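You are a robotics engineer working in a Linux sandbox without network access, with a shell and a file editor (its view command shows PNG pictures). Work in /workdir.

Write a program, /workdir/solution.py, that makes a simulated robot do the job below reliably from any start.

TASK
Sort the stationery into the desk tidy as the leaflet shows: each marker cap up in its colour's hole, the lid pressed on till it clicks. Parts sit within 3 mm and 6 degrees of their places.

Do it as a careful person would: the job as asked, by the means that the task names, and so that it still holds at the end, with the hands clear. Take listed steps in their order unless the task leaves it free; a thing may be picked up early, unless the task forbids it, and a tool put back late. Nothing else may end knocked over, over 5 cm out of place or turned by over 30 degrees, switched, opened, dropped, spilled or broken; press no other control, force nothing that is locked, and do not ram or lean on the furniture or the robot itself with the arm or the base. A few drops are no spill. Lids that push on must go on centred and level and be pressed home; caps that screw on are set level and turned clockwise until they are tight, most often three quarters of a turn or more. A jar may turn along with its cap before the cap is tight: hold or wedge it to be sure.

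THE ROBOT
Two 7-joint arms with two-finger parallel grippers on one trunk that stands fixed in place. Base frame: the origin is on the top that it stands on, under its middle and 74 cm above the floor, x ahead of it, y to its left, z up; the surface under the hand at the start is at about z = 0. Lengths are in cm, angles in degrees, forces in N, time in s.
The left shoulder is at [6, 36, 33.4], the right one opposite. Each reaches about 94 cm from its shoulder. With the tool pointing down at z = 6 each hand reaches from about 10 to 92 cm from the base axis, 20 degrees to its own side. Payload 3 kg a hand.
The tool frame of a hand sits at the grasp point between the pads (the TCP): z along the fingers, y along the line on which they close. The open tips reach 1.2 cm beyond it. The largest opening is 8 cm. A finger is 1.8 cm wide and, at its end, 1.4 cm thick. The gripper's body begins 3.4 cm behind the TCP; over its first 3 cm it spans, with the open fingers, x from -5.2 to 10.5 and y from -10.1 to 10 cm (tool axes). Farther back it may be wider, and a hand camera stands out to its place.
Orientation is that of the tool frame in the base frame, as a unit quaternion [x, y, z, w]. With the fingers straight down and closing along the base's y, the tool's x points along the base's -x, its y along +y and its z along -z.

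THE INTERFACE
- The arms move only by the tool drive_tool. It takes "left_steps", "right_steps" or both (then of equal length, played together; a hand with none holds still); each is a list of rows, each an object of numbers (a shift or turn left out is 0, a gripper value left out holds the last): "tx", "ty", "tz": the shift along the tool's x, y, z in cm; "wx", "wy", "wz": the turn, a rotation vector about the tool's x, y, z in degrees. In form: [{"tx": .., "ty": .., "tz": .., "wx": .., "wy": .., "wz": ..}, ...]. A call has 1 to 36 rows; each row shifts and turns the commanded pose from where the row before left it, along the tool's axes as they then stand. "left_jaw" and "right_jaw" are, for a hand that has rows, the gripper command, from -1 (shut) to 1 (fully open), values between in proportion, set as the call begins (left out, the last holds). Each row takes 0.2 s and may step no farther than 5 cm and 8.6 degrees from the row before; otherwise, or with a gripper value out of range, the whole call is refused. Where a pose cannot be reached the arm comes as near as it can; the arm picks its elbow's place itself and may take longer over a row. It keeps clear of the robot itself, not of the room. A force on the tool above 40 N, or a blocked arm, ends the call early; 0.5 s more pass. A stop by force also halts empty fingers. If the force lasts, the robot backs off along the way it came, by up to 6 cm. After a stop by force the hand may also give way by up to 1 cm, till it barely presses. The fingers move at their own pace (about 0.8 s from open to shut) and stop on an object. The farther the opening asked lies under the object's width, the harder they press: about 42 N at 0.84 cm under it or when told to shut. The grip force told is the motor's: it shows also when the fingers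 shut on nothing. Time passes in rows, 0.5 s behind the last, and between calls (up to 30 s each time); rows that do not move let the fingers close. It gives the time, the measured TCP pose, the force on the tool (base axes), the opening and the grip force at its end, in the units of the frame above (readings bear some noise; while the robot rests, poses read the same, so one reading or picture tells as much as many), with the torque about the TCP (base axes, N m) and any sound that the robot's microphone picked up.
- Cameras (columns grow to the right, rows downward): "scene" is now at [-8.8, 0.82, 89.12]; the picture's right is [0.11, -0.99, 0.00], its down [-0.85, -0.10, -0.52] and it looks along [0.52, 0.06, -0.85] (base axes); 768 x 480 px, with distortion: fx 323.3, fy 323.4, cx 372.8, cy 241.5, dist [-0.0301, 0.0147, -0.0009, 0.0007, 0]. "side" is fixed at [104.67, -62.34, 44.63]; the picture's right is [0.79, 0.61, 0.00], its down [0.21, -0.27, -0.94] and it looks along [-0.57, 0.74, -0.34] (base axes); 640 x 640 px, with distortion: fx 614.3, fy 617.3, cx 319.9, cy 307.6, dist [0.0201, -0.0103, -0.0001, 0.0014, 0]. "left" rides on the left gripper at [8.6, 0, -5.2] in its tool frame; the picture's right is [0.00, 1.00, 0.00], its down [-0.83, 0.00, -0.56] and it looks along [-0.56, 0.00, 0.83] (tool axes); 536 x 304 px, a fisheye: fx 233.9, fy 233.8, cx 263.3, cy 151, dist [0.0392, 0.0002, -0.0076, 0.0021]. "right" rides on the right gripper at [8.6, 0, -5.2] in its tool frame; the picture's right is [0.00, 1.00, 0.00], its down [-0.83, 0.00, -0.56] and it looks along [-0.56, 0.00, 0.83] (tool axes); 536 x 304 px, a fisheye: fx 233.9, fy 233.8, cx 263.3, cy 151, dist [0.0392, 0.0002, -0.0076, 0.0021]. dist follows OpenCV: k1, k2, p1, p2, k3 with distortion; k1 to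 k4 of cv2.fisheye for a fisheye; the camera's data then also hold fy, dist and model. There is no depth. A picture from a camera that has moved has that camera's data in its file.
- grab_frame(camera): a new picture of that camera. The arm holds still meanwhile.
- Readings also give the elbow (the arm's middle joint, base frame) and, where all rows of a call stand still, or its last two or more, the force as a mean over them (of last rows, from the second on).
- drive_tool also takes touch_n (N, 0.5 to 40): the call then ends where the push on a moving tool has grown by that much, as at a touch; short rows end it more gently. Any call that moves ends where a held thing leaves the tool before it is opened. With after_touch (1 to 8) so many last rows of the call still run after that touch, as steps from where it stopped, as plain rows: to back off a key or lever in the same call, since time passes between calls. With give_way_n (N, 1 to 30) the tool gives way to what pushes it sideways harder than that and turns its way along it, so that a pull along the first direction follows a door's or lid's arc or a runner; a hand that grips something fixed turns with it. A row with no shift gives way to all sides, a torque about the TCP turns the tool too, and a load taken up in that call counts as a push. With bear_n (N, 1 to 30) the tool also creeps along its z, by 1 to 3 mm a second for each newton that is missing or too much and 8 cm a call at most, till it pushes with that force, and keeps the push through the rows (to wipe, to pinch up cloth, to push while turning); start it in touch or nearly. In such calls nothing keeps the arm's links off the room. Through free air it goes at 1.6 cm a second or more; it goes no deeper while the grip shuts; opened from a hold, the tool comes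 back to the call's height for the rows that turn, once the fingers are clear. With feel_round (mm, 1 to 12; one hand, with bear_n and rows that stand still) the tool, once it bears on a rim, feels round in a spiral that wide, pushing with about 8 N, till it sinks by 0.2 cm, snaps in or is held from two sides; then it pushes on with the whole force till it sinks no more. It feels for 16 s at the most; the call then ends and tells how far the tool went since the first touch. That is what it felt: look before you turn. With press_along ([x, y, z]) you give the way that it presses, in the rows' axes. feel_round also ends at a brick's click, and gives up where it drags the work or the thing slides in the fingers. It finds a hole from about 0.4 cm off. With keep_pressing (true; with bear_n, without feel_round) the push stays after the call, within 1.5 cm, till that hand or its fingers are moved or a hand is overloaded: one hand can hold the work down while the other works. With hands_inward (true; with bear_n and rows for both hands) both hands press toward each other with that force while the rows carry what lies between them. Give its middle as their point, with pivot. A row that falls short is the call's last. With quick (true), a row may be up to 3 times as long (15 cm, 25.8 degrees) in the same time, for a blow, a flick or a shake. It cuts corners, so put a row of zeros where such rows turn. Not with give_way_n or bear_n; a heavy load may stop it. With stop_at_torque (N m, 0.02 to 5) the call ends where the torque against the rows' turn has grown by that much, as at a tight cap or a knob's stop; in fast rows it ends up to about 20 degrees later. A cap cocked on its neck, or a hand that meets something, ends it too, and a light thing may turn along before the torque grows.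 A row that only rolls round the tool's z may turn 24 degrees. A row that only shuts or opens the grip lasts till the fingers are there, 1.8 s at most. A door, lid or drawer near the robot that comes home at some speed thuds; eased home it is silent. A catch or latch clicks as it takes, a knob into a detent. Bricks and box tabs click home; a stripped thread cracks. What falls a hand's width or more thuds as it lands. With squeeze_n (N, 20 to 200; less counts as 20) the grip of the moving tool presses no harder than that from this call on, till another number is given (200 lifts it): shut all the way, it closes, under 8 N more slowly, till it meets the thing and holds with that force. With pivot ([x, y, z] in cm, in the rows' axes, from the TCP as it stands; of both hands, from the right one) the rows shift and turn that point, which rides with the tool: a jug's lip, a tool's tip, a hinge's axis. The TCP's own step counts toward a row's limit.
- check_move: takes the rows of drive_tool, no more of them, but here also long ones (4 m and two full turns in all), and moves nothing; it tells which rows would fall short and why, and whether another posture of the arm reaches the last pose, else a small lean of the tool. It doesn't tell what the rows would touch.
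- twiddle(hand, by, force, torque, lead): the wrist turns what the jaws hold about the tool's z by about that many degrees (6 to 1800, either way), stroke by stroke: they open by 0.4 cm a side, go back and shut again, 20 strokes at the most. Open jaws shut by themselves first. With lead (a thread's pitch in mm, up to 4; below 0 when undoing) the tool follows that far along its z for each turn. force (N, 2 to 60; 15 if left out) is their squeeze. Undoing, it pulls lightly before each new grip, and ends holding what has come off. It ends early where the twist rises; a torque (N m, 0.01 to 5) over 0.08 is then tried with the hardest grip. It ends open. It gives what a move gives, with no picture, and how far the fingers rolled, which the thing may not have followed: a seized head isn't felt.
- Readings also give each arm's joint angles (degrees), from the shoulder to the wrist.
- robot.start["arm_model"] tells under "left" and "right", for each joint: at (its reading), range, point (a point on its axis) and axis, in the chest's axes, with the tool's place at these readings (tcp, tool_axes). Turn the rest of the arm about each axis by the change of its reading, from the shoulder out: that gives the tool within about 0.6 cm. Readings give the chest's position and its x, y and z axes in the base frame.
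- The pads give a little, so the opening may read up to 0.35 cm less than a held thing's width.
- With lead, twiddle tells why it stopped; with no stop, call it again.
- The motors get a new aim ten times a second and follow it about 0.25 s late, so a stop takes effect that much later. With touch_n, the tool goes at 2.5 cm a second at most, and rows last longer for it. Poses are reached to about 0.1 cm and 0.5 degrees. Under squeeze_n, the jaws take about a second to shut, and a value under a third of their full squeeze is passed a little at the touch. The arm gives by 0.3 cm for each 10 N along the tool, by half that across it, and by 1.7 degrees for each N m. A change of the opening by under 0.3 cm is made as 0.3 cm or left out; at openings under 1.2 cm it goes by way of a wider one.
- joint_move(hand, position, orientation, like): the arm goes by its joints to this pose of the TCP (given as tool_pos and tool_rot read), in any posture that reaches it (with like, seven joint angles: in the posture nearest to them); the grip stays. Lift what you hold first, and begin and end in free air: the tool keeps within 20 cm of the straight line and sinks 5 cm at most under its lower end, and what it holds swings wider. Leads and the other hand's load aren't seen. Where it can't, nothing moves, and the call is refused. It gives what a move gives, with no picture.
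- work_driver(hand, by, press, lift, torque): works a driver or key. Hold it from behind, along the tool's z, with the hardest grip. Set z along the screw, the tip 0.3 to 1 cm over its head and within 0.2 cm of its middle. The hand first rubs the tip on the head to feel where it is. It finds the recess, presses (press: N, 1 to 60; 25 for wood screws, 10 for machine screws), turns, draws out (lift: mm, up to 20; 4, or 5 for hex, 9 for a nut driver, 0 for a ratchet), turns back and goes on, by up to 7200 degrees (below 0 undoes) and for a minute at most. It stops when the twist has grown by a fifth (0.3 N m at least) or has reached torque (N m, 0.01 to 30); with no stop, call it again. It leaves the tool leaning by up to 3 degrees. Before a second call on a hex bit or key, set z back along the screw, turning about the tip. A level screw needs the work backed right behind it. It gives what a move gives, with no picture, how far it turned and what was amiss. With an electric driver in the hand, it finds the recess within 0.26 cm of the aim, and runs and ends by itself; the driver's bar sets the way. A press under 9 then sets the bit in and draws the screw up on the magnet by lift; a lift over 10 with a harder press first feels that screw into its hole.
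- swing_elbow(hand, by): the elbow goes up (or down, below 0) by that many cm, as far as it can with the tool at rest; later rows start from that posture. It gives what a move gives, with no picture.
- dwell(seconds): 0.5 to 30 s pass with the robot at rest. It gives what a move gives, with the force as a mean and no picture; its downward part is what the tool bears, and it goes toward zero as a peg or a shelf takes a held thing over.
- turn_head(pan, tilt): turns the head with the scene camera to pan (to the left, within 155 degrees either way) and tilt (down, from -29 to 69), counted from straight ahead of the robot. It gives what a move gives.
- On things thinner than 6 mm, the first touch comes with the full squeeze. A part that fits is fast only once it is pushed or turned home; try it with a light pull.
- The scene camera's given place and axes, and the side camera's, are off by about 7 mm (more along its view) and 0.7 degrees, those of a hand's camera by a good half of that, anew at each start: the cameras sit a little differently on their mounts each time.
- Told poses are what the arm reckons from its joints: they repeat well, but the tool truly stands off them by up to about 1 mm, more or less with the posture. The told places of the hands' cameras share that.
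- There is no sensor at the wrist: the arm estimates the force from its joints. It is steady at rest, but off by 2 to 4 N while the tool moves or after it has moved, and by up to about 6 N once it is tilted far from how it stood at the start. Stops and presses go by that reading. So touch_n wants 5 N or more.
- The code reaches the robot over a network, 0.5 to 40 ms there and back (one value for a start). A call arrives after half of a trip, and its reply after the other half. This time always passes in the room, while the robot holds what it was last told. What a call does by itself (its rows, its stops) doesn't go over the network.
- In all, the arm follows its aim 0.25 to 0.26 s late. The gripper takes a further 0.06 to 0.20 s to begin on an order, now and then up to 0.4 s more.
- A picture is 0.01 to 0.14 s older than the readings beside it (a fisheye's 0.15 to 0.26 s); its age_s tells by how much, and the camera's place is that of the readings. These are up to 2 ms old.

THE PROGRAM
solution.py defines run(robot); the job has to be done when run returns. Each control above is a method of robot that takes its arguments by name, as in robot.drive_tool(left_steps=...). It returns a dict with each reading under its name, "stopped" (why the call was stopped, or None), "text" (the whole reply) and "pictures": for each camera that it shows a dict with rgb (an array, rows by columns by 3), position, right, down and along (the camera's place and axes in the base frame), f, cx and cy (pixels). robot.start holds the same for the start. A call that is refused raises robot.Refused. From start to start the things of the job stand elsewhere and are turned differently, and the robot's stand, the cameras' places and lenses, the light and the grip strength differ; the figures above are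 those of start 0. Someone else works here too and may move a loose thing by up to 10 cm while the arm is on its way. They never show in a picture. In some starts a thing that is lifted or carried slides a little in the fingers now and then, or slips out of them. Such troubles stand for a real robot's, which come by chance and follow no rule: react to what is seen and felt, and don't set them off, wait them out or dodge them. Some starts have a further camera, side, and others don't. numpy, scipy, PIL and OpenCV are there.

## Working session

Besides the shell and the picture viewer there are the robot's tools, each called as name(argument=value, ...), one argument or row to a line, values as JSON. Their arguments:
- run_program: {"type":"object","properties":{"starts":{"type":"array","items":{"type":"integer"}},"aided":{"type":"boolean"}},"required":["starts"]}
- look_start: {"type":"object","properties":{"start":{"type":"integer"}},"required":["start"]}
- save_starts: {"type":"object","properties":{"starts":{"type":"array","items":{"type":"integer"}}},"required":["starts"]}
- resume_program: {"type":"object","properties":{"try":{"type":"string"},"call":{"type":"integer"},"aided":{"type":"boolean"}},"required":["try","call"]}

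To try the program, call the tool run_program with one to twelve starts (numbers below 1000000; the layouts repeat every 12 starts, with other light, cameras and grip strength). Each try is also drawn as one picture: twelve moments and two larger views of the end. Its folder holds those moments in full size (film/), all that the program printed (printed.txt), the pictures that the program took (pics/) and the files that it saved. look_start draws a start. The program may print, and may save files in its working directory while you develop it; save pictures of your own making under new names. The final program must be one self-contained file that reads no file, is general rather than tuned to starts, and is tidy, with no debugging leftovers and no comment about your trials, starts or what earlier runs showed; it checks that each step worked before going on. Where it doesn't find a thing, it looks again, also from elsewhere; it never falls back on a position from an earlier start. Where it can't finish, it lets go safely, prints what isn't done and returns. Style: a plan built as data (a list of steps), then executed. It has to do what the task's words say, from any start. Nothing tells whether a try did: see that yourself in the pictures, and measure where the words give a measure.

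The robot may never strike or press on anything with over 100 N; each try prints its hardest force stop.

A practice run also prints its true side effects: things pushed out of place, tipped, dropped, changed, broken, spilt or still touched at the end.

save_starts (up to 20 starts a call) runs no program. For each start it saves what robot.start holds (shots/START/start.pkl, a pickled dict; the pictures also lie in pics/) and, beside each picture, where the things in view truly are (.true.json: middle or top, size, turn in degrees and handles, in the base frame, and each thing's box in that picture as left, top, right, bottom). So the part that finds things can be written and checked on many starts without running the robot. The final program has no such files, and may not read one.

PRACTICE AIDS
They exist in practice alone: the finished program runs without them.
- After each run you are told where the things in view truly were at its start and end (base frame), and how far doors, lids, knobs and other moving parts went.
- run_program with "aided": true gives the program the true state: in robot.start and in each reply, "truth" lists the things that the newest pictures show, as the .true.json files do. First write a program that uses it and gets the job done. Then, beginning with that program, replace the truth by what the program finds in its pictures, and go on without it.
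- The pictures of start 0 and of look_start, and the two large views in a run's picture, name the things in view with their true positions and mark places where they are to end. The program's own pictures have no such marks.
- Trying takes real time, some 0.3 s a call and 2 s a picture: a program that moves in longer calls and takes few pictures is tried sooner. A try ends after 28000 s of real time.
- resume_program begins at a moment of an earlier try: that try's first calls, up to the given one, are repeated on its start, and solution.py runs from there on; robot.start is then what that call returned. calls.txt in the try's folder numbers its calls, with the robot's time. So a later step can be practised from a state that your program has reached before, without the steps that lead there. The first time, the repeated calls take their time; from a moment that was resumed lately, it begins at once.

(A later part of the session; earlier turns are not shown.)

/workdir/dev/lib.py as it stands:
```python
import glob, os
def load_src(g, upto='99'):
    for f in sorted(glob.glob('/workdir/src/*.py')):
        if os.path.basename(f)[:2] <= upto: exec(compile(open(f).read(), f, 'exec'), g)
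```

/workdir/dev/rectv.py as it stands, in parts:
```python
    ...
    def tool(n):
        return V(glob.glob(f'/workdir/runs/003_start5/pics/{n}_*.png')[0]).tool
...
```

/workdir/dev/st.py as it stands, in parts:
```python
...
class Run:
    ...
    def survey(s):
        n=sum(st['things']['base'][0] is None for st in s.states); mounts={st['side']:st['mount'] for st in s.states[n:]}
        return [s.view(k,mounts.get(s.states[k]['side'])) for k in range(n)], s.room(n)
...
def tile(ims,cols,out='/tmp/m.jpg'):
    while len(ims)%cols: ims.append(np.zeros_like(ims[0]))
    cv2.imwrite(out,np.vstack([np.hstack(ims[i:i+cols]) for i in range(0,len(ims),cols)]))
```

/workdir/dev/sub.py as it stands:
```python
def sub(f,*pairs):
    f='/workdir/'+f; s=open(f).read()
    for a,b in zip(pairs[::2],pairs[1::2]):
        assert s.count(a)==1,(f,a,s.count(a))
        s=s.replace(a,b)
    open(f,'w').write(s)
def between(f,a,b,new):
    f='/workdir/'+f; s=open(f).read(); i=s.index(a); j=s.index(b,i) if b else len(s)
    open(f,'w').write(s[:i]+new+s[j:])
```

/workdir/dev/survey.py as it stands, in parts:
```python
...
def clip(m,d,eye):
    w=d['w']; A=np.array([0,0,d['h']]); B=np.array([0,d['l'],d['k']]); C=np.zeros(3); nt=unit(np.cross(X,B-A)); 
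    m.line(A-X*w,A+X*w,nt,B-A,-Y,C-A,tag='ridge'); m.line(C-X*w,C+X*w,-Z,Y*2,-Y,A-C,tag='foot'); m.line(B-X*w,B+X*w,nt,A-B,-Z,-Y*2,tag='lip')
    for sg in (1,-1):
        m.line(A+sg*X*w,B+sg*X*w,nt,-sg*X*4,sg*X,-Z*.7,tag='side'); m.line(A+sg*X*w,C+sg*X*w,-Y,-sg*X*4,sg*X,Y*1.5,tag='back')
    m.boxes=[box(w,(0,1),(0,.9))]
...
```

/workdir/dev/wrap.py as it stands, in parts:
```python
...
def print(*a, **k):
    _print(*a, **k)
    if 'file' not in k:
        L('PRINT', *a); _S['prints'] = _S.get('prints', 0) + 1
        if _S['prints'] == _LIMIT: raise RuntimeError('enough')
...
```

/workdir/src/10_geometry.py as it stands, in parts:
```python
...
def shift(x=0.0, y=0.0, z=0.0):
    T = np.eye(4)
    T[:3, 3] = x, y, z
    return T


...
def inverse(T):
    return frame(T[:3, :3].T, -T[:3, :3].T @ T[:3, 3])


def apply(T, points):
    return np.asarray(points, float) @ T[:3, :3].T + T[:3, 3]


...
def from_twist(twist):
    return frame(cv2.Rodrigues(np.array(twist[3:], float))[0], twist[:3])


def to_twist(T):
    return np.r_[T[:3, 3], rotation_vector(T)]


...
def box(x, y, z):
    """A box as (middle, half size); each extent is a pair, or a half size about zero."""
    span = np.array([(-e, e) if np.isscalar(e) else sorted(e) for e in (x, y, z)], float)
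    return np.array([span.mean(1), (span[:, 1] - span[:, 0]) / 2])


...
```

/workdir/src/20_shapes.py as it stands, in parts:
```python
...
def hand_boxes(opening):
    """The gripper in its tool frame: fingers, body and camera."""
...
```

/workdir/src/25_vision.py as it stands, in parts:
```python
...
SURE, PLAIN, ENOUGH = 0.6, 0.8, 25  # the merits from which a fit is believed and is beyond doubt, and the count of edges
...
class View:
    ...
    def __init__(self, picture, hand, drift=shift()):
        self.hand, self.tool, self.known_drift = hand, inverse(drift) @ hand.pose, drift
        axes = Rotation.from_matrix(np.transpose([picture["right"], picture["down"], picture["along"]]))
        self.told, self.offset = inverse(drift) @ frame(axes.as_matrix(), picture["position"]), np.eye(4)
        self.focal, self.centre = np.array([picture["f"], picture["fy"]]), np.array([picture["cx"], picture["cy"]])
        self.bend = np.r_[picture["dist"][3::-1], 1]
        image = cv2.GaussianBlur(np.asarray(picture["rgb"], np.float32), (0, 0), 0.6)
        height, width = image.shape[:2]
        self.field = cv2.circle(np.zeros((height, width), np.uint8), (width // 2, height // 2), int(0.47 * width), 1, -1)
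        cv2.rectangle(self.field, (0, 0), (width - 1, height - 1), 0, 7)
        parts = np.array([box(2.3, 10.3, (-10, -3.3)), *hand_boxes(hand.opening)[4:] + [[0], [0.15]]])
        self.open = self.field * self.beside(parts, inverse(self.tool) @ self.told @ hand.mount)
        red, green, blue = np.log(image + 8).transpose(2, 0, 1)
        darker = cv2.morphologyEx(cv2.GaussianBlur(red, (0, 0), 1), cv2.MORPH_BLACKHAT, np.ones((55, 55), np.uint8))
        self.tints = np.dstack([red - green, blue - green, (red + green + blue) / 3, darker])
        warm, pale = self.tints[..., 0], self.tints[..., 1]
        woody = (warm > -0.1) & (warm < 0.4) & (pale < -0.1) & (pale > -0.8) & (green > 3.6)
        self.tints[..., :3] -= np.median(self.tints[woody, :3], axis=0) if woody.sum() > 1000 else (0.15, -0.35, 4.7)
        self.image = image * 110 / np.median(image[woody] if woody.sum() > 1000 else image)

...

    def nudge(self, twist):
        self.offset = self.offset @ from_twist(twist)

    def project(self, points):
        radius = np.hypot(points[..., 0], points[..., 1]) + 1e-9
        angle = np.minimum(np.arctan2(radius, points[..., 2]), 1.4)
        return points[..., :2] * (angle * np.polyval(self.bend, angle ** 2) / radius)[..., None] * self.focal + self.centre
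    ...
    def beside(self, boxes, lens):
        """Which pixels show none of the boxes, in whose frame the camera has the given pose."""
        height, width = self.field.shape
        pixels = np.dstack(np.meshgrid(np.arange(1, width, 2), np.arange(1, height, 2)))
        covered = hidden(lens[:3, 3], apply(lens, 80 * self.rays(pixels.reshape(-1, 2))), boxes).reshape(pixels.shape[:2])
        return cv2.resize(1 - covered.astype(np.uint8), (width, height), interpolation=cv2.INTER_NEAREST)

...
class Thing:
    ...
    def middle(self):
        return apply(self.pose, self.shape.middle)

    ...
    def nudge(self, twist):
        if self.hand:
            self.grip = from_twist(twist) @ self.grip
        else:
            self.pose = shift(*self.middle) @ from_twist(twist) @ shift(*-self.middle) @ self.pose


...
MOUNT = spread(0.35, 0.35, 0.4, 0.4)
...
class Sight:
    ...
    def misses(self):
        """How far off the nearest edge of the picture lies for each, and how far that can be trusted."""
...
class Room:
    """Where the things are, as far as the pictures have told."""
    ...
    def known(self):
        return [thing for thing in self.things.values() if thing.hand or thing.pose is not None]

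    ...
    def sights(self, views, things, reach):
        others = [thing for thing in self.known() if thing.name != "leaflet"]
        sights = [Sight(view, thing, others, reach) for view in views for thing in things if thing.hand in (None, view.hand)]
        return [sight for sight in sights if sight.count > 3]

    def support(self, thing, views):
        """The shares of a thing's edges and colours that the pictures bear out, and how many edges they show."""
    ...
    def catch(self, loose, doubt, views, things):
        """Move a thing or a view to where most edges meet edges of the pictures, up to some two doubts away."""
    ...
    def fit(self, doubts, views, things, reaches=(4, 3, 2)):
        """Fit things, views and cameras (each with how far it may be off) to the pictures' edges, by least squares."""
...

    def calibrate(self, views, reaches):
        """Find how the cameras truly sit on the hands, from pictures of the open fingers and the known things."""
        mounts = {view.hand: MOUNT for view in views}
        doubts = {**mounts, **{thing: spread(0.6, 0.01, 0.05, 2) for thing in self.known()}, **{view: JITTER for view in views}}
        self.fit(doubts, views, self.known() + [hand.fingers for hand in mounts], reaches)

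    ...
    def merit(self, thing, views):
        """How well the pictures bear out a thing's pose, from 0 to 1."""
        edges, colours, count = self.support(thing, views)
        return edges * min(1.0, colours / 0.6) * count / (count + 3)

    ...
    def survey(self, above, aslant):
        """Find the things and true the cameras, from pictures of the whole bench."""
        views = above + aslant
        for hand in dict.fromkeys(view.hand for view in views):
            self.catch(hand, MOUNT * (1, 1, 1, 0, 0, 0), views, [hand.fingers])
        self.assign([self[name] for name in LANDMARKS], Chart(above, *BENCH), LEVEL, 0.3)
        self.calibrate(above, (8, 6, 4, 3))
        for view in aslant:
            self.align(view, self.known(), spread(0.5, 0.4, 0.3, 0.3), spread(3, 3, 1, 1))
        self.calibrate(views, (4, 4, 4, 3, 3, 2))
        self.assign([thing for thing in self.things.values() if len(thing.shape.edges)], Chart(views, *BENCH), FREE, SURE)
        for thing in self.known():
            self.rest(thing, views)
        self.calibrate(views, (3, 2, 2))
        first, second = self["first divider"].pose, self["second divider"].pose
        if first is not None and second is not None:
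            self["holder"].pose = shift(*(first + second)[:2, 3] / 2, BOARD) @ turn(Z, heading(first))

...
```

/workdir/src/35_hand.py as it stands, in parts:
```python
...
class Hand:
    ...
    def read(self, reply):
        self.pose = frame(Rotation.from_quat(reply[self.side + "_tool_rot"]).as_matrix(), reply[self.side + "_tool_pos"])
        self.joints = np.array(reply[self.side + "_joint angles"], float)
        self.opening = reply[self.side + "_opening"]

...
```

```bash
cd /workdir && awk '$1<=204' runs/033_start235/log.txt | grep -v "travel\|jaws" | cut -c1-230; ls runs/033_start235/*.jpg | head -12
```

```text
   0    0.0 ===== case
  63   89.4 mount left [-0.05  0.    0.46  0.04  0.34  0.14]
  63   89.4 mount right [-0.43 -0.04  1.26 -0.04  0.36  0.54]
  63   89.4   found base [45.02 15.16  0.9 ] y-102.9 l0.2 0.9 TRUE d[ 0.03 -0.14 -0.  ] dy0.1 tilt0
  63   89.4   found case [46.16 41.77  0.91] y1.8 l0.1 0.85 TRUE d[ 0.16 -0.03  0.01] dy-0.2 tilt0
  63   89.4   found lid [46.19 54.99  0.9 ] y-0.2 l0.0 0.97 TRUE d[ 0.19 -0.01 -0.  ] dy-0.2 tilt0
  63   89.4   found pot [42.42 -8.53  0.89] y7.9 l0.0 0.81 TRUE d[-0.09 -0.33 -0.01] dy-0.1 tilt0
  63   89.4   found grid [54.46 -9.08  0.92] y169.8 l0.0 0.82 TRUE d[-0.04 -0.38 -0.01] dy-0.2 tilt0
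  63   89.4   found first memo block [69.39 33.93  0.9 ] y7.4 l0.0 0.94 TRUE d[ 0.19 -0.17 -0.05] dy-0.6 tilt0
  63   89.4   found second memo block [67.83 23.38  0.91] y-3.6 l0.0 0.89 TRUE d[ 0.13 -0.22 -0.04] dy-0.6 tilt0
  63   89.4   found black marker [56.04  4.5   1.74] y-94.3 l90.0 0.87 TRUE d[ 0.07 -0.31  0.05] dy-0.3 tilt90
  63   89.4   found blue marker [69.4  16.02  1.75] y93.8 l90.0 0.87 TRUE d[ 0.07 -0.23  0.05] dy-0.2 tilt90
  63   89.4   found red marker [69.54 -1.61  1.75] y95.8 l90.0 0.84 TRUE d[ 0.02 -0.39  0.05] dy-0.2 tilt90
  63   89.4   found green marker [69.37  8.98  1.76] y82.7 l90.0 0.86 TRUE d[ 0.07 -0.26  0.05] dy-0.3 tilt90
  63   89.4   found pink clip [ 64.85 -11.59   0.9 ] y159.0 l0.0 0.84 TRUE d[-0.15 -0.39 -0.  ] dy-1.0 tilt5
  63   89.4   found green clip [64.83 44.74  0.9 ] y22.5 l0.0 0.82 TRUE d[ 0.33 -0.06 -0.  ] dy-2.5 tilt5
  63   89.4   found first divider [ 47.89 -22.15   1.4 ] y89.9 l0.0 0.69 TRUE d[-0.11 -0.45 -0.05] dy-0.1 tilt0
  63   89.4   found second divider [25.04 22.33  1.4 ] y-3.5 l0.0 0.71 TRUE d[-22.96  40.03  -0.05] dy86.5 tilt0
  63   89.4   found leaflet [29.27  6.79  0.32] y-3.9 l30.1 0.83 
  63   89.4   found holder [36.46  0.09  0.9 ] y89.9 l0.0 0.0 TRUE d[-11.54  19.79   0.  ] dy-0.1 tilt0
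  78  145.9  choose case left 0 [0.   4.47 3.5 ] 0.28 tilt 0 [-10.  17.  -4. 152.   6.  11. -17.]
  83  157.7   search case True [46.08 41.77  0.92] y1.7 l0.1 [(1.67, 0.94), (1.62, 0.94), (1.17, 0.65), (1.14, 0.63)] TRUE d[ 0.08 -0.03  0.02] dy-0.3 tilt0
  83  157.7  approach [46.08 41.77  0.92] y1.7 l0.1 [0. 0. 0. 0. 0. 0.] TRUE d[ 0.08 -0.03  0.02] dy-0.3 tilt0
  93  173.2    stop stopped in row 4 (left hand): the held thing left the tool; the commanded pose is now the measured one [] [45.97, 46.26, 9.79] [-0.2, 0.2, 0.7] 0.0 [-7.1, 6.5, -6.8, 153.9, 1.7, 19.6, -13.8]
  93  173.2 PRINT case: stopped in row 4 (left hand): the held thing left the tool; the commanded pose is now the measured one
 109  196.2   hunt case [(array([46.1, 41.9,  3.3]), 1), (array([48.8, 42. ,  3.3]), 2)] [(1.64, 0.97)]
 121  246.1   confirm case True [46.14 41.92  0.91] y1.4 l0.0 TRUE d[ 0.04 -0.08  0.01] dy-0.6 tilt0
 133  265.1  choose case left 2 [ 0.   -4.47  3.5 ] 0.28 tilt 0 [ -0.  16.  -1. 154.   2.  10.  -2.]
 138  277.5   search case True [46.14 41.91  0.91] y1.5 l0.1 [(1.63, 0.92), (1.57, 0.92), (1.14, 0.63), (1.13, 0.63)] TRUE d[ 0.04 -0.09  0.01] dy-0.5 tilt0
 138  277.5  approach [46.14 41.91  0.91] y1.5 l0.1 [0. 0. 0. 0. 0. 0.] TRUE d[ 0.04 -0.09  0.01] dy-0.5 tilt0
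 152  299.6   line_up grip [ 0.01  0.09 -0.07 -0.35 -0.02  0.35] [ 1.   0.9 22. ] TRUE d[ 0.11 -0.13  0.12] dy-0.3 tilt0 | parent [ 0.99  0.92 86.  ] TRUE d[ 0.03 -0.14 -0.  ] dy0.1 tilt0 drift [ 0.09  0.06 -0.09  0.04 -0.08 -0.03
 158  306.5   line_up grip [ 0.   -0.03 -0.01 -1.05 -0.08 -0.08] [ 0.65  0.97 22.  ] TRUE d[ 0.02 -0.15  0.04] dy-0.4 tilt1 | parent [0.58 0.87 9.  ] TRUE d[ 0.03 -0.14 -0.  ] dy0.1 tilt0 drift [ 0.09  0.06 -0.09  0.04 -0.08 -0.03
 167  320.7    stop touch [] [39.67, 11.02, 5.4] [-0.3, 0.7, 1.2] 0.31 
 167  320.7   lower True entry 5 height 0.00 [ 0.   -0.05  0.09]
 185  354.4    joint_move right [ 45.31  21.03  11.44 120.59 -41.05  40.73 -72.07]
 187  356.5  seated case True 3 [0.28 0.32] [-0.14  0.01  0.   -0.01  0.01 -0.16] [  0.6    0.99 251.  ] TRUE d[ 0.13 -0.04  0.01] dy0.1 tilt0
 187  356.5 ===== first divider
 199  374.7  choose first divider right 1 [0.  0.  3.5] 0.2 tilt 0 [ 15.  18.   2. 147.  -3.  14.  21.]
 204  387.4   search first divider False None [(1.23, 0.6), (1.22, 0.64), (1.09, 0.6), (0.92, 0.47)] 
runs/033_start235/o083_precase.jpg
runs/033_start235/o1003_hoverfirstdivider.jpg
runs/033_start235/o1009_hoverfirstdivider.jpg
runs/033_start235/o1018_hoverfirstdivider.jpg
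runs/033_start235/o1021_hoverfirstdivider.jpg
runs/033_start235/o1031_hoverfirstdivider.jpg
runs/033_start235/o1037_hoverfirstdivider.jpg
runs/033_start235/o1051_hoverfirstdivider.jpg
runs/033_start235/o1057_hoverfirstdivider.jpg
runs/033_start235/o1068_hoverfirstdivider.jpg
runs/033_start235/o1074_hoverfirstdivider.jpg
runs/033_start235/o1086_hoverfirstdivider.jpg
```

```bash
cd /workdir && cat dev/off.py; cat > /tmp/t.py <<'EOF'
exec(open('/workdir/dev/st.py').read())
r=Run('033_start235')
views,room=r.survey()
print(len(views),[v.hand.side for v in views])
ims=[]
for v in (views[0],views[7],views[8],views[-1]):
    im=cv2.resize(np.clip(v.image*1.2,0,255).astype(np.uint8)[...,::-1],None,fx=1.6,fy=1.6,interpolation=cv2.INTER_CUBIC)
    for s in room.sights([v],room.known()+[v.hand.fingers],3):
        for p,m,t in zip(s.pixel,*s.misses()):
            q=np.rint((p+.5)*1.6-.5).astype(int); im[q[1]:q[1]+2,q[0]:q[0]+2]=(0,255,0) if t>.3 and abs(m)<1.2 else (0,255,255) if t>.3 else (0,0,255)
    print(v.hand.side,room.support(v.hand.fingers,[v]))
    ims.append(im)
tile(ims,2)
EOF
OMP_NUM_THREADS=1 python3 /tmp/t.py
```

```text
import sys,glob,json,pickle,time,os
sys.path.insert(0,'/workdir/dev')
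from lib import load_src
load_src(globals(),'29')
np.set_printoptions(precision=2,suppress=True,linewidth=200)
MOUNT0=frame(Rotation.from_matrix(np.array([[0,1,0],[-.8268,0,-.5625],[-.5625,0,.8268]]).T).as_matrix(),[8.63,0,-5.22])
class H:
    def __init__(s,side): s.side=side; s.mount=np.eye(4); s.opening=8; s.fingers=Thing('fingers',FINGERS,s,np.eye(4))
    def nudge(s,t): s.mount=s.mount@from_twist(t)
def mkview(f,hands,opening=8):
    d=json.load(open(f[:-4]+'.json')); d['rgb']=cv2.imread(f)[...,::-1].copy(); h=hands[f.split('_')[-1][:-4]]
    h.pose=frame(Rotation.from_matrix(np.transpose([d['right'],d['down'],d['along']])).as_matrix(),d['position'])@inverse(MOUNT0); h.opening=opening
    v=View(d,h); v.f=f; v.rgb=d['rgb']; return v
def hands(): return dict(left=H('left'),right=H('right'))
def truth_poses(T):
    out={}; n={'memo':0,'div':0}
    for t in T:
        nm=t['name']; c=np.array(t['centre'],float); P=shift(*c)@turn(Z,t['yaw'])
        if 'flipchart' in nm: out[nm.split()[0]+' marker']=shift(c[0],c[1],.9)@turn(Z,t['yaw'])@SHAPES['red marker'].rests[0]; continue
        k={'bamboo base':'base','mesh pot':'pot','marker grid':'grid','frosted case':'case','frosted lid':'lid','slotted block':'holder','big pink clip':'pink clip','big green clip':'green clip'}.get(nm)
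        if nm=='memo block': k=('first','second')[n['memo']]+' memo block'; n['memo']+=1
        if nm=='divider': k=('first','second')[n['div']]+' divider'; n['div']+=1
        if k is None: continue
        P[2,3]=1.4 if 'divider' in k else .9; out[k]=P
    return out
def draw(room,views,out,scale=1.5,cols=3,things=None):
    ims=[]
    for v in views:
        im=cv2.resize(v.rgb[...,::-1],None,fx=scale,fy=scale,interpolation=cv2.INTER_CUBIC)
        im=np.clip(im*(150/np.percentile(im,85)),0,255).astype(np.uint8)
        for s in room.sights([v],things or room.known(),3):
            m,t=s.misses()
            for p,mm,tt in zip(s.pixel,m,t):
                c=(0,255,0) if tt>.3 and abs(mm)<1 else (0,255,255) if tt>.3 else (0,0,255)
                q=np.rint((p+.5)*scale-.5).astype(int); im[q[1]:q[1]+2,q[0]:q[0]+2]=c
        cv2.putText(im,os.path.basename(v.f),(4,14),0,.5,(0,255,255),1); ims.append(im)
    while len(ims)%cols: ims.append(np.zeros_like(ims[0]))
    cv2.imwrite(out,np.vstack([np.hstack(ims[i:i+cols]) for i in range(0,len(ims),cols)]))
def survey_views(run,hs):
    return [mkview(f,hs) for f in sorted(glob.glob(run+'/pics/*.png')) if ('left' in f or 'right' in f) and '/000_' not in f]
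14 ['left', 'left', 'left', 'left', 'left', 'left', 'left', 'right', 'right', 'right', 'right', 'right', 'right', 'right']
left (np.float64(0.9007065947420643), 0.6, 34)
right (np.float64(0.3306757614966876), 0.6, 34)
right (np.float64(0.3752080521260787), 0.6, 34)
right (np.float64(0.38789701567506735), 0.6, 34)
```

View /tmp/m.jpg

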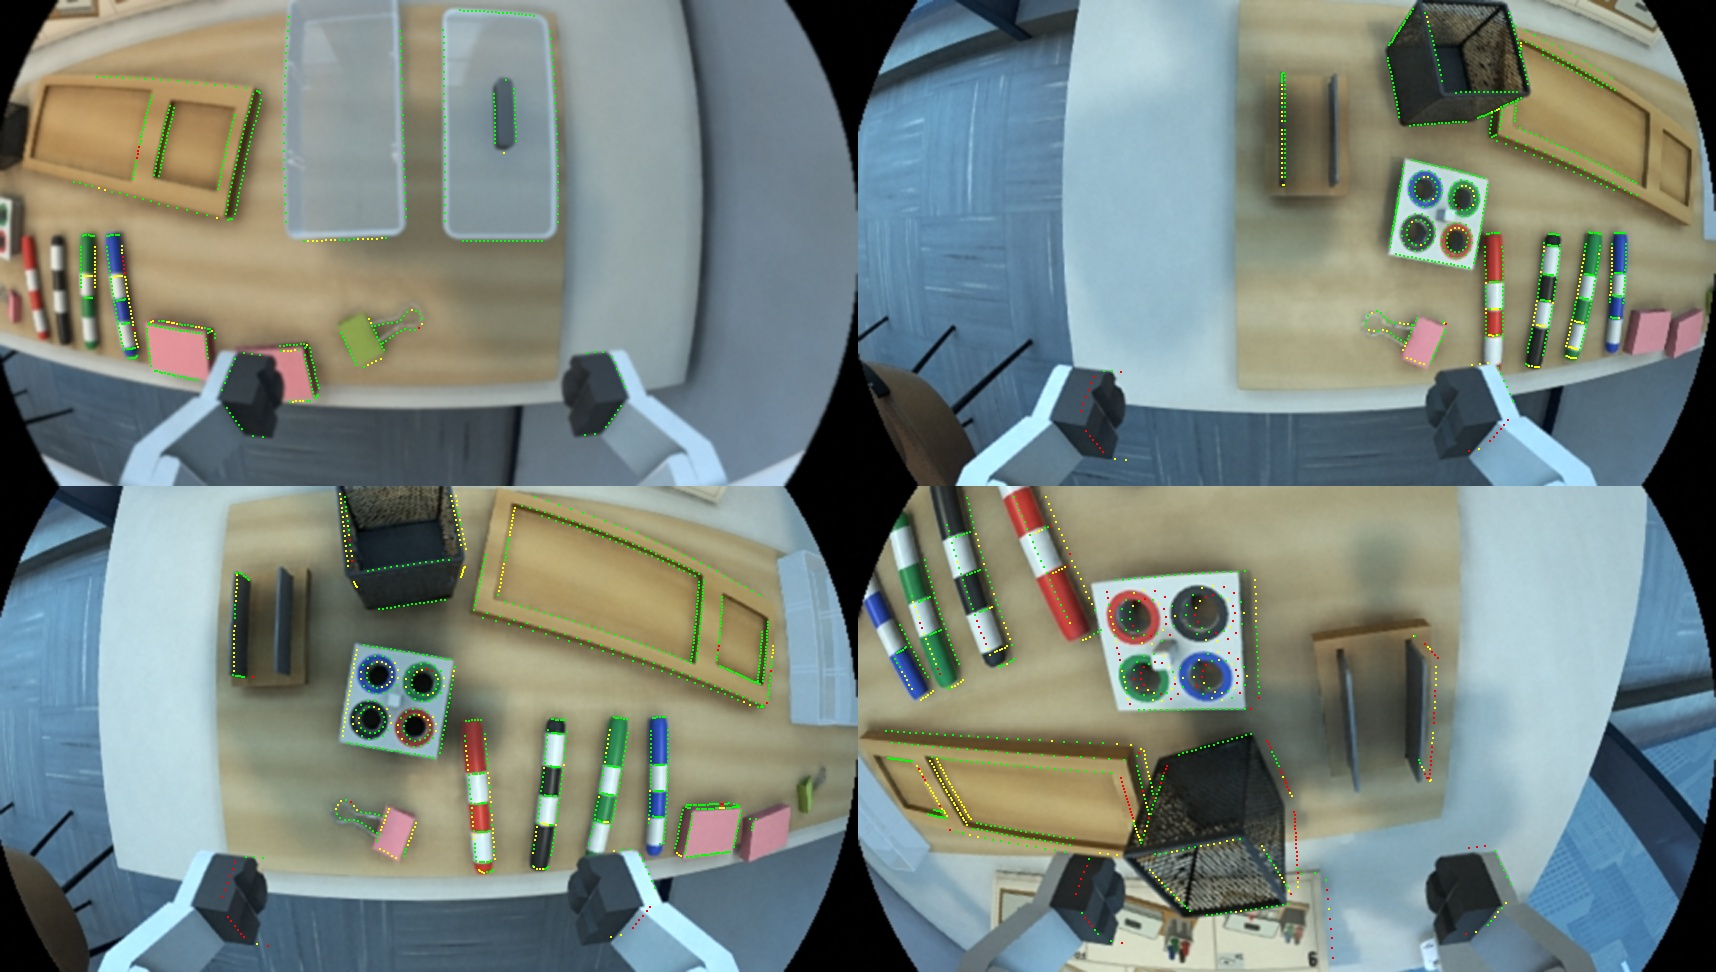

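```bash
cd /workdir && cat > /tmp/c.py <<'EOF'
import re,glob,numpy as np
np.set_printoptions(precision=2,suppress=True,linewidth=200)
d={}
for f in sorted(glob.glob('/workdir/runs/0[1-3]*/log.txt')):
    for l in open(f):
        w=l.split()
        if len(w)>3 and w[2]=='mount':
            v=[float(x) for x in re.findall(r'\[([^\]]*)\]',l)[0].split()]
            if len(v)==6: d[f.split('/')[-2].split('start')[1],w[3]]=v
a=np.array(list(d.values())); print(len(a),'mean',a.mean(0),'sd',a.std(0),'\nmin',a.min(0),'\nmax',a.max(0))
for k,v in sorted(d.items(),key=lambda kv:-np.linalg.norm(kv[1][:3]))[:10]: print(k,v)
EOF
python3 /tmp/c.py; ls shots | wc -l; ls shots | tr '\n' ' '; ls shots/$(ls shots | head -1) shots/$(ls shots | head -1)/pics
```

```text
170 mean [ 0.03  0.03 -0.02 -0.07 -0.02  0.06] sd [0.24 0.24 0.48 0.25 0.24 0.24] 
min [-0.51 -0.65 -1.19 -0.83 -0.65 -0.59] 
max [0.74 1.03 1.26 0.67 0.58 0.7 ]
('167', 'right') [0.6, 0.41, 1.21, -0.2, -0.6, -0.02]
('235', 'right') [-0.43, -0.04, 1.26, -0.04, 0.36, 0.54]
('209', 'left') [0.16, 0.04, 1.24, -0.21, 0.2, 0.21]
('232', 'left') [-0.49, 0.03, 1.12, -0.47, -0.37, -0.08]
('161', 'left') [-0.02, 0.24, -1.19, 0.2, 0.13, 0.0]
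('220', 'right') [-0.35, 0.2, 1.1, -0.08, 0.24, 0.29]
('214', 'right') [0.08, 0.49, -1.06, -0.24, -0.35, 0.01]
('145', 'right') [-0.12, -0.34, 1.11, -0.14, -0.2, -0.08]
('228', 'left') [0.01, -0.22, -1.12, 0.22, 0.23, -0.25]
('191', 'right') [-0.23, 0.19, 1.08, -0.05, 0.14, 0.22]
20
0 1 10 100005 11 12 13 17 19 2 22 29 3 4 5 500007 6 7 8 9 shots/0:
pics
start.pkl

shots/0/pics:
000_left.json
000_left.png
000_left.true.json
000_right.json
000_right.png
000_right.true.json
000_scene.json
000_scene.png
000_scene.true.json
000_side.json
000_side.png
000_side.true.json
```

```bash
cd /workdir && cat > /tmp/e.py <<'EOF'
exec(open('dev/sub.py').read())
sub('src/25_vision.py',
"""        parts = np.array([box(2.3, 10.3, (-10, -3.3)), *hand_boxes(hand.opening)[4:] + [[0], [0.15]]])
        self.open = self.field * self.beside(parts, inverse(self.tool) @ self.told @ hand.mount)
""",
"""        self.gripper = np.array([box(2.3, 10.3, (-10, -3.3)), *hand_boxes(hand.opening)[4:] + [[0], [0.15]]])
        self.blank_gripper()
""",
"""    def nudge(self, twist):
        self.offset = self.offset @ from_twist(twist)
""",
"""    def nudge(self, twist):
        self.offset = self.offset @ from_twist(twist)

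    def blank_gripper(self):
        self.open = self.field * self.beside(self.gripper, inverse(self.tool) @ self.told @ self.hand.mount)
""",
'''    def calibrate(self, views, reaches):
''',
'''    def find_fingers(self, hand, views):
        """Find roughly where a camera sits on its hand, by where its pictures show the open fingers."""
        fits, before = [], hand.mount
        for start in itertools.product((0, 0.6, -0.6), (0, 0.6, -0.6), (0, 1.1, -1.1)):
            hand.mount = before @ shift(*start)
            self.catch(hand, MOUNT * (1, 1, 1, 0, 0, 0), views, [hand.fingers])
            self.fit({hand: MOUNT * (1, 1, 1, 0.1, 0.1, 0.1)}, views, [hand.fingers])
            fits.append((self.merit(hand.fingers, views), hand.mount))
        hand.mount = max(fits, key=lambda fit: fit[0])[1]
        for view in views:
            view.blank_gripper()

    def calibrate(self, views, reaches):
''',
"""        for hand in dict.fromkeys(view.hand for view in views):
            self.catch(hand, MOUNT * (1, 1, 1, 0, 0, 0), views, [hand.fingers])
""",
"""        for hand in dict.fromkeys(view.hand for view in views):
            self.find_fingers(hand, [view for view in views if view.hand is hand])
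""")
EOF
python3 /tmp/e.py; cat > dev/mt.py <<'EOF'
exec(open('/workdir/dev/st.py').read())
rng=np.random.default_rng(int(sys.argv[1]))
for run in sys.argv[2:]:
  for d in sorted(glob.glob('/workdir/runs/%s*'%run)):
    r=Run(os.path.basename(d)); views,_=r.survey(); room=Room()
    for side,h in r.hs.items():
        vs=[v for v in views if v.hand is h]; true=h.mount.copy(); out=[]
        for k in range(2):
            off=rng.normal(size=6)*np.r_[.24,.24,.48,np.radians([.24]*3)]*2
            h.mount=true@from_twist(off); room.catch(h,MOUNT*(1,1,1,0,0,0),vs,[h.fingers]); old=to_twist(inverse(true)@h.mount)[:3]
            h.mount=true@from_twist(off); t=time.time(); room.find_fingers(h,vs); new=to_twist(inverse(true)@h.mount)[:3]
            out.append('off %s old %.2f new %.2f m%.2f'%(off[:3],np.linalg.norm(old),np.linalg.norm(new),room.merit(h.fingers,vs)))
        print(os.path.basename(d),side[0],' | '.join(out),'%.1fs'%(time.time()-t),flush=True)
EOF
(OMP_NUM_THREADS=1 python3 dev/mt.py 1 032 > /tmp/a1.txt 2>&1 &  OMP_NUM_THREADS=1 python3 dev/mt.py 2 033 > /tmp/a2.txt 2>&1; wait); cat /tmp/a1.txt /tmp/a2.txt
```

```text
032_start220 l off [0.17 0.39 0.32] old 0.13 new 0.15 m0.56 | off [-0.26  0.28  0.35] old 0.12 new 0.04 m0.56 2.7s
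032_start220 r off [-0.35 -0.08 -0.46] old 0.10 new 0.11 m0.80 | off [-0.38 -0.12  0.01] old 0.15 new 0.11 m0.56 2.8s
032_start221 l off [-1.3  -0.91 -0.17] old 1.72 new 0.04 m0.61 | off [ 1.02 -0.53 -0.36] old 1.14 new 0.18 m0.58 3.0s
032_start221 r off [-0.25 -0.79  0.16] old 0.10 new 0.10 m0.75 | off [-0.03 -0.45 -0.09] old 0.02 new 0.04 m0.78 3.2s
032_start222 l off [0.28 0.43 0.31] old 0.11 new 0.11 m0.62 | off [ 0.42 -0.51  0.88] old 0.09 new 0.10 m0.61 2.7s
032_start222 r off [ 0.03  0.13 -0.94] old 0.19 new 0.10 m0.94 | off [ 0.11  0.36 -1.58] old 1.67 new 0.13 m0.93 2.8s
032_start223 l off [-0.39  0.36  0.24] old 0.06 new 0.07 m0.72 | off [-0.05 -0.21  0.74] old 0.12 new 0.11 m0.70 3.1s
032_start223 r off [ 0.42  0.33 -0.61] old 0.06 new 0.03 m0.86 | off [ 0.42  0.12 -0.09] old 0.19 new 0.18 m0.72 2.7s
032_start224 l off [-0.07  0.02 -1.37] old 1.91 new 0.10 m0.71 | off [-0.06  0.32  1.17] old 0.09 new 0.14 m0.63 2.5s
032_start224 r off [ 0.84 -0.05 -0.66] old 0.07 new 0.05 m0.89 | off [ 0.02  0.01 -0.69] old 0.13 new 0.13 m0.92 2.5s
032_start225 l off [ 0.73 -0.73 -2.37] old 1.40 new 1.45 m0.50 | off [-0.6   0.28 -0.81] old 0.89 new 0.07 m0.67 2.7s
032_start225 r off [-0.19  0.13 -0.17] old 0.09 new 0.08 m0.80 | off [ 0.   -0.54 -1.05] old 0.92 new 0.12 m0.86 2.7s
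032_start226 l off [ 0.25 -0.2  -0.22] old 0.10 new 0.09 m0.53 | off [ 0.4  -0.28 -1.01] old 2.06 new 0.14 m0.54 2.6s
032_start226 r off [-0.56  0.08 -2.05] old 2.14 new 0.10 m0.77 | off [-0.3   0.11  0.67] old 0.19 new 0.19 m0.72 2.5s
032_start227 l off [-0.28 -0.06 -0.07] old 0.04 new 0.01 m0.66 | off [-0.8   0.4  -0.55] old 0.18 new 0.15 m0.62 2.6s
032_start227 r off [ 0.24  0.08 -0.89] old 0.27 new 0.29 m0.85 | off [-0.37  0.04 -1.49] old 0.98 new 0.09 m0.86 2.5s
032_start228 l off [ 0.46 -1.3   0.04] old 0.73 new 0.18 m0.66 | off [ 0.26 -0.51  1.76] old 2.07 new 0.21 m0.68 2.4s
032_start228 r off [-0.32 -0.01 -1.22] old 1.03 new 0.19 m0.87 | off [ 0.24 -0.31 -0.23] old 0.07 new 0.06 m0.82 2.5s
032_start229 l off [-0.21 -0.1  -0.32] old 0.08 new 0.06 m0.58 | off [-0.16 -0.07 -0.64] old 0.18 new 0.15 m0.59 2.5s
032_start229 r off [-0.55 -0.36  0.34] old 0.09 new 0.08 m0.68 | off [ 0.2   0.12 -1.36] old 1.64 new 0.07 m0.79 2.6s
032_start230 l off [ 0.05 -0.09  0.19] old 0.22 new 0.24 m0.66 | off [-0.74  0.3  -0.34] old 0.10 new 0.06 m0.65 2.6s
032_start230 r off [ 0.12 -0.36  0.65] old 0.12 new 0.09 m0.93 | off [ 0.21 -0.11 -0.83] old 0.14 new 0.14 m0.79 2.8s
032_start231 l off [ 0.02 -0.65  0.03] old 0.13 new 0.12 m0.60 | off [-0.3   0.16 -2.36] old 2.83 new 2.86 m0.45 2.5s
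032_start231 r off [ 0.41 -0.02 -1.71] old 1.75 new 0.12 m0.83 | off [-0.14  0.23 -0.87] old 0.08 new 0.06 m0.82 2.7s
033_start232 l off [ 0.09 -0.25 -0.4 ] old 0.30 new 0.29 m0.50 | off [-0.16  0.37  0.27] old 0.12 new 0.11 m0.60 3.7s
033_start232 r off [-0.16 -0.38  0.44] old 0.09 new 0.08 m0.83 | off [ 0.06 -0.43  0.81] old 0.08 new 0.02 m0.76 3.4s
033_start233 l off [-0.49  0.38  1.97] old 1.58 new 0.21 m0.51 | off [0.4  0.06 1.04] old 0.06 new 0.07 m0.62 3.2s
033_start233 r off [-0.08  0.42 -1.08] old 1.66 new 0.07 m0.72 | off [-0.37 -0.52 -0.54] old 0.13 new 0.11 m0.81 2.9s
033_start235 l off [-0.9   0.54  0.99] old 0.50 new 0.18 m0.57 | off [0.04 0.48 2.28] old 2.25 new 0.04 m0.60 2.7s
033_start235 r off [ 0.31 -0.09 -0.17] old 0.51 new 0.52 m0.75 | off [-0.73 -1.17  1.15] old 2.05 new 0.48 m0.60 2.2s
033_start239 l off [-0.36  0.23 -0.07] old 0.13 new 0.15 m0.60 | off [ 0.17  0.2  -0.27] old 0.12 new 0.12 m0.63 2.7s
033_start239 r off [-0.36 -0.06 -0.87] old 0.15 new 0.14 m0.84 | off [ 0.69 -0.32  0.15] old 0.09 new 0.07 m0.84 2.7s
033_start240 l off [-0.21 -0.34 -0.65] old 0.18 new 0.16 m0.66 | off [0.19 0.44 0.62] old 0.26 new 0.23 m0.68 2.7s
033_start240 r off [ 0.9  -0.5   0.93] old 2.00 new 0.14 m0.66 | off [ 0.43 -0.08 -0.93] old 0.81 new 0.15 m0.75 3.0s
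033_start242 l off [-0.36 -0.02 -0.16] old 0.15 new 0.12 m0.65 | off [-0.26 -0.26 -1.3 ] old 0.97 new 0.05 m0.64 2.9s
033_start242 r off [ 0.63 -0.39  0.53] old 0.19 new 0.21 m0.82 | off [ 0.24 -0.45 -0.78] old 0.09 new 0.05 m0.86 2.7s
```

```bash
cd /workdir && cat > dev/mt2.py <<'EOF'
exec(open('/workdir/dev/st.py').read())
for run in sys.argv[1:]:
  for d in sorted(glob.glob('/workdir/runs/%s*'%run)):
    r=Run(os.path.basename(d)); views,_=r.survey(); room=Room(); out=[]
    for side,h in r.hs.items():
        vs=[v for v in views if v.hand is h]; true=h.mount.copy(); h.mount=np.eye(4)
        for v in vs: v.blank_gripper()
        fits=[]
        for start in itertools.product((0, 0.6, -0.6), (0, 0.6, -0.6), (0, 1.1, -1.1)):
            h.mount=shift(*start); room.catch(h,MOUNT*(1,1,1,0,0,0),vs,[h.fingers]); room.fit({h:MOUNT*(1,1,1,.1,.1,.1)},vs,[h.fingers])
            fits.append((room.merit(h.fingers,vs),np.linalg.norm(to_twist(inverse(true)@h.mount)[:3]),h.mount[:3,3]))
        best=max(fits,key=lambda f:f[0]); far=[f for f in fits if np.linalg.norm(f[2]-best[2])>.45]; b=max(far,key=lambda f:f[0])
        h.mount=true
        out.append('%s best %.2f d%.2f n%2d true %.2f | false %.2f %s'%(side[0],best[0],best[1],27-len(far),room.merit(h.fingers,vs),b[0],b[2]-best[2]))
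    print(os.path.basename(d)[-3:],'  '.join(out),flush=True)
EOF
(OMP_NUM_THREADS=1 python3 dev/mt2.py 032 > /tmp/a1.txt 2>&1 &  OMP_NUM_THREADS=1 python3 dev/mt2.py 033 026 > /tmp/a2.txt 2>&1; wait); cat /tmp/a1.txt /tmp/a2.txt
```

```text
220 l best 0.59 d0.07 n11 true 0.58 | false 0.45 [-0.47 -0.34 -0.9 ]  r best 0.80 d0.08 n11 true 0.62 | false 0.47 [-0.09 -1.1  -2.71]
221 l best 0.62 d0.12 n12 true 0.61 | false 0.46 [0.26 0.2  0.39]  r best 0.77 d0.10 n16 true 0.77 | false 0.62 [-0.25  0.15  0.43]
222 l best 0.60 d0.05 n11 true 0.62 | false 0.49 [-0.25  0.16  0.36]  r best 0.94 d0.02 n16 true 0.94 | false 0.66 [0.24 0.15 0.43]
223 l best 0.75 d0.05 n14 true 0.75 | false 0.58 [-0.23  0.16  0.37]  r best 0.87 d0.04 n12 true 0.87 | false 0.57 [-0.01  0.54  0.39]
224 l best 0.71 d0.05 n16 true 0.71 | false 0.52 [0.24 0.17 0.36]  r best 0.92 d0.01 n14 true 0.92 | false 0.66 [0.27 0.17 0.44]
225 l best 0.67 d0.09 n15 true 0.67 | false 0.51 [-0.23  0.15  0.41]  r best 0.86 d0.03 n14 true 0.86 | false 0.60 [0.24 0.16 0.38]
226 l best 0.58 d0.03 n10 true 0.56 | false 0.44 [0.24 0.13 0.4 ]  r best 0.75 d0.04 n13 true 0.78 | false 0.56 [0.23 0.23 0.37]
227 l best 0.66 d0.09 n15 true 0.65 | false 0.56 [0.23 0.18 0.41]  r best 0.89 d0.12 n15 true 0.90 | false 0.60 [-0.26  0.17  0.42]
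228 l best 0.67 d0.09 n13 true 0.67 | false 0.50 [-0.24  0.17  0.44]  r best 0.91 d0.07 n16 true 0.90 | false 0.63 [-0.26  0.16  0.44]
229 l best 0.58 d0.05 n14 true 0.58 | false 0.48 [0.25 0.17 0.41]  r best 0.88 d0.05 n12 true 0.88 | false 0.67 [0.23 0.16 0.39]
230 l best 0.62 d0.11 n10 true 0.65 | false 0.44 [ 0.73 -0.36 -1.18]  r best 0.94 d0.04 n14 true 0.94 | false 0.70 [-0.23  0.16  0.4 ]
231 l best 0.60 d0.15 n17 true 0.59 | false 0.40 [-0.88 -0.93 -1.49]  r best 0.84 d0.02 n12 true 0.83 | false 0.59 [0.27 0.15 0.39]
232 l best 0.58 d0.10 n 7 true 0.60 | false 0.46 [0.27 0.15 0.33]  r best 0.83 d0.04 n14 true 0.80 | false 0.61 [0.26 0.16 0.38]
233 l best 0.59 d0.04 n16 true 0.63 | false 0.44 [-0.52 -0.32 -0.83]  r best 0.91 d0.08 n14 true 0.92 | false 0.65 [-0.24  0.15  0.47]
235 l best 0.60 d0.05 n17 true 0.59 | false 0.47 [0.24 0.17 0.36]  r best 0.74 d0.62 n 8 true 0.32 | false 0.49 [ 0.03 -1.13 -2.68]
239 l best 0.65 d0.07 n13 true 0.63 | false 0.49 [-0.25  0.16  0.39]  r best 0.84 d0.07 n15 true 0.83 | false 0.64 [-0.22  0.21  0.39]
240 l best 0.68 d0.06 n16 true 0.69 | false 0.54 [0.24 0.22 0.39]  r best 0.76 d0.03 n13 true 0.77 | false 0.53 [-0.53 -0.32 -0.76]
242 l best 0.65 d0.09 n15 true 0.65 | false 0.45 [ 0.36 -0.21 -0.68]  r best 0.79 d0.08 n11 true 0.87 | false 0.58 [-0.43 -0.36 -0.8 ]
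194 l best 0.72 d0.06 n14 true 0.73 | false 0.56 [0.22 0.19 0.37]  r best 0.91 d0.02 n15 true 0.93 | false 0.69 [-0.22  0.17  0.39]
200 l best 0.64 d0.07 n12 true 0.64 | false 0.46 [ 0.72 -0.41 -1.26]  r best 0.84 d0.09 n14 true 0.84 | false 0.63 [-0.25  0.15  0.43]
201 l best 0.67 d0.04 n13 true 0.70 | false 0.51 [0.29 0.17 0.42]  r best 0.86 d0.08 n14 true 0.88 | false 0.67 [-0.24  0.15  0.39]
202 l best 0.73 d0.02 n14 true 0.72 | false 0.54 [0.25 0.14 0.4 ]  r best 0.97 d0.13 n12 true 0.97 | false 0.74 [-0.24  0.17  0.37]
203 l best 0.61 d0.06 n13 true 0.61 | false 0.49 [0.23 0.14 0.43]  r best 0.86 d0.05 n12 true 0.89 | false 0.60 [-0.46 -0.42 -0.73]
204 l best 0.69 d0.07 n11 true 0.68 | false 0.54 [0.25 0.19 0.41]  r best 0.80 d0.04 n15 true 0.80 | false 0.61 [-0.23  0.19  0.36]
205 l best 0.59 d0.06 n15 true 0.59 | false 0.48 [-0.25  0.17  0.38]  r best 0.89 d0.02 n13 true 0.88 | false 0.60 [-0.26  0.14  0.4 ]
206 l best 0.68 d0.06 n11 true 0.68 | false 0.48 [ 0.5  -0.32 -0.73]  r best 0.75 d0.07 n13 true 0.76 | false 0.54 [0.26 0.17 0.4 ]
207 l best 0.66 d0.06 n 8 true 0.66 | false 0.48 [ 0.49 -0.32 -0.85]  r best 0.91 d0.01 n15 true 0.91 | false 0.67 [0.25 0.14 0.42]
208 l best 0.60 d0.05 n16 true 0.61 | false 0.48 [-0.24  0.16  0.4 ]  r best 0.86 d0.09 n10 true 0.86 | false 0.66 [0.21 0.19 0.38]
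209 l best 0.58 d0.03 n10 true 0.60 | false 0.45 [ 0.46 -0.39 -0.61]  r best 0.81 d0.05 n15 true 0.83 | false 0.60 [-0.24  0.18  0.39]
210 l best 0.64 d0.09 n13 true 0.65 | false 0.48 [-0.29  0.16  0.48]  r best 0.93 d0.12 n13 true 0.94 | false 0.69 [0.26 0.15 0.44]
```

```bash
cd /workdir && cat > dev/mt3.py <<'EOF'
exec(open('/workdir/dev/st.py').read())
_tr=Room.trials; REC={}
def tr(s,t,*a):
    r=_tr(s,t,*a); REC[t.name]=r; return r
Room.trials=tr
for run in sys.argv[1:]:
  for d in sorted(glob.glob('/workdir/runs/%s*'%run)):
    r=Run(os.path.basename(d)); views,old=r.survey()
    for h in r.hs.values(): h.mount=np.eye(4)
    for v in views: v.blank_gripper()
    above=[v for k,v in enumerate(views) if abs(v.tool[0,0]+.87)<.1 and abs(v.tool[1,1]-1)<.01]; aslant=[v for v in views if v not in above]
    room=Room(); t0=time.time(); room.survey(above,aslant); out=[]
    T=[t for s in r.states[:len(views)] for t in s['truth']]
    worst=[]
    for n,t in room.things.items():
        if n in('holder','leaflet'): continue
        if t.pose is None: out.append(n+' MISSING'); continue
        mine=max((x[0] for x in REC[n] if np.linalg.norm(apply(x[2],t.shape.middle)-t.middle)<1.5),default=0)
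        same=[o for o in room.things.values() if o.pose is not None and o.name.split()[-1]==n.split()[-1]]
        rivals=[(x[0],x[1],apply(x[2],t.shape.middle)) for x in REC[n] if x[1]>SURE and all(np.linalg.norm(apply(x[2],t.shape.middle)[:2]-o.middle[:2])>2 for o in same)]
        if rivals: b=max(rivals,key=lambda x:x[0]); out.append('%s %.2f vs %.2f m%.2f %s'%(n,mine,b[0],b[1],b[2].round()))
        worst.append((min(np.linalg.norm(t.middle[:2]-x['centre'][:2]) for x in T) if T else 0,room.merit(t,views)))
    print(os.path.basename(d)[-3:],len(above),'err %.2f merit %.2f'%(max(w[0] for w in worst),min(w[1] for w in worst)),'%ds'%(time.time()-t0),' | '.join(out),flush=True)
EOF
(OMP_NUM_THREADS=1 timeout 560 python3 dev/mt3.py 032 > /tmp/a1.txt 2>&1 &  OMP_NUM_THREADS=1 timeout 560 python3 dev/mt3.py 033 026 > /tmp/a2.txt 2>&1; wait); cat /tmp/a1.txt /tmp/a2.txt
```

```text
220 6 err 0.23 merit 0.84 66s base 1.54 vs 1.08 m0.62 [48. 12.  2.] | black marker 1.45 vs 1.09 m0.65 [60. -1.  2.] | blue marker 1.48 vs 1.07 m0.68 [65. 11.  2.]
221 6 err 0.28 merit 0.78 78s case 1.43 vs 1.06 m0.61 [48. 37.  3.] | black marker 1.45 vs 1.07 m0.63 [60. -1.  2.] | blue marker 1.47 vs 1.08 m0.69 [65. 11.  2.]
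222 6 err 0.19 merit 0.81 60s black marker 1.46 vs 1.09 m0.64 [60. -1.  2.] | blue marker 1.48 vs 1.09 m0.70 [66. 11.  2.]
223 6 err 0.18 merit 0.87 61s black marker 1.48 vs 1.05 m0.63 [60.  5.  2.] | first divider 1.46 vs 1.15 m0.62 [ 50. -22.   3.] | second divider 1.55 vs 1.15 m0.62 [ 50. -22.   3.]
224 6 err 0.20 merit 0.77 62s case 1.50 vs 1.07 m0.61 [49. 37.  3.] | lid 1.56 vs 1.06 m0.64 [38. 51.  2.] | black marker 1.45 vs 1.07 m0.64 [60. -1.  2.]
225 6 err 0.22 merit 0.79 64s black marker 1.44 vs 1.07 m0.63 [60. -1.  2.]
226 6 err 0.23 merit 0.81 68s black marker 1.46 vs 1.08 m0.63 [60. -1.  2.] | first divider 1.54 vs 1.27 m0.74 [28. 26.  4.] | second divider 1.45 vs 1.27 m0.74 [28. 26.  4.]
227 6 err 0.18 merit 0.82 68s lid 1.61 vs 1.11 m0.67 [39. 50.  2.] | black marker 1.47 vs 1.05 m0.63 [55. -0.  2.]
232 6 err 0.25 merit 0.80 67s black marker 1.48 vs 1.08 m0.64 [60. -1.  2.]
233 6 err 0.30 merit 0.77 79s black marker 1.46 vs 1.10 m0.65 [60. -1.  2.] | first divider 1.46 vs 1.23 m0.70 [ 50. -27.   4.] | second divider 1.58 vs 1.23 m0.70 [ 50. -27.   4.]
235 6 err 0.20 merit 0.82 61s black marker 1.46 vs 1.02 m0.60 [60.  4.  2.] | blue marker 1.45 vs 1.04 m0.64 [66. 16.  2.] | first divider 1.42 vs 1.20 m0.68 [25. 22.  3.] | second divider 1.47 vs 1.20 m0.68 [25. 22.  3.]
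239 6 err 0.14 merit 0.78 59s lid 1.57 vs 1.04 m0.61 [39. 50.  2.] | black marker 1.46 vs 1.05 m0.63 [55. -0.  2.]
240 6 err 0.16 merit 0.82 62s lid 1.60 vs 1.07 m0.62 [39. 50.  2.] | black marker 1.47 vs 1.06 m0.63 [55. -0.  2.]
242 6 err 0.19 merit 0.81 63s blue marker 1.43 vs 1.05 m0.65 [66. 16.  2.] | first divider 1.52 vs 1.25 m0.74 [28. 34.  4.] | second divider 1.40 vs 1.25 m0.74 [28. 34.  4.]
194 6 err 0.14 merit 0.82 68s case 1.49 vs 1.05 m0.61 [48. 42.  3.] | black marker 1.46 vs 1.08 m0.63 [60.  4.  2.] | first divider 1.52 vs 1.16 m0.62 [28. 29.  4.] | second divider 1.43 vs 1.16 m0.62 [28. 29.  4.]
200 6 err 0.17 merit 0.76 69s case 1.50 vs 1.07 m0.62 [48. 37.  3.] | lid 1.54 vs 1.03 m0.61 [38. 51.  2.] | black marker 1.46 vs 1.08 m0.64 [60. -0.  2.]
```

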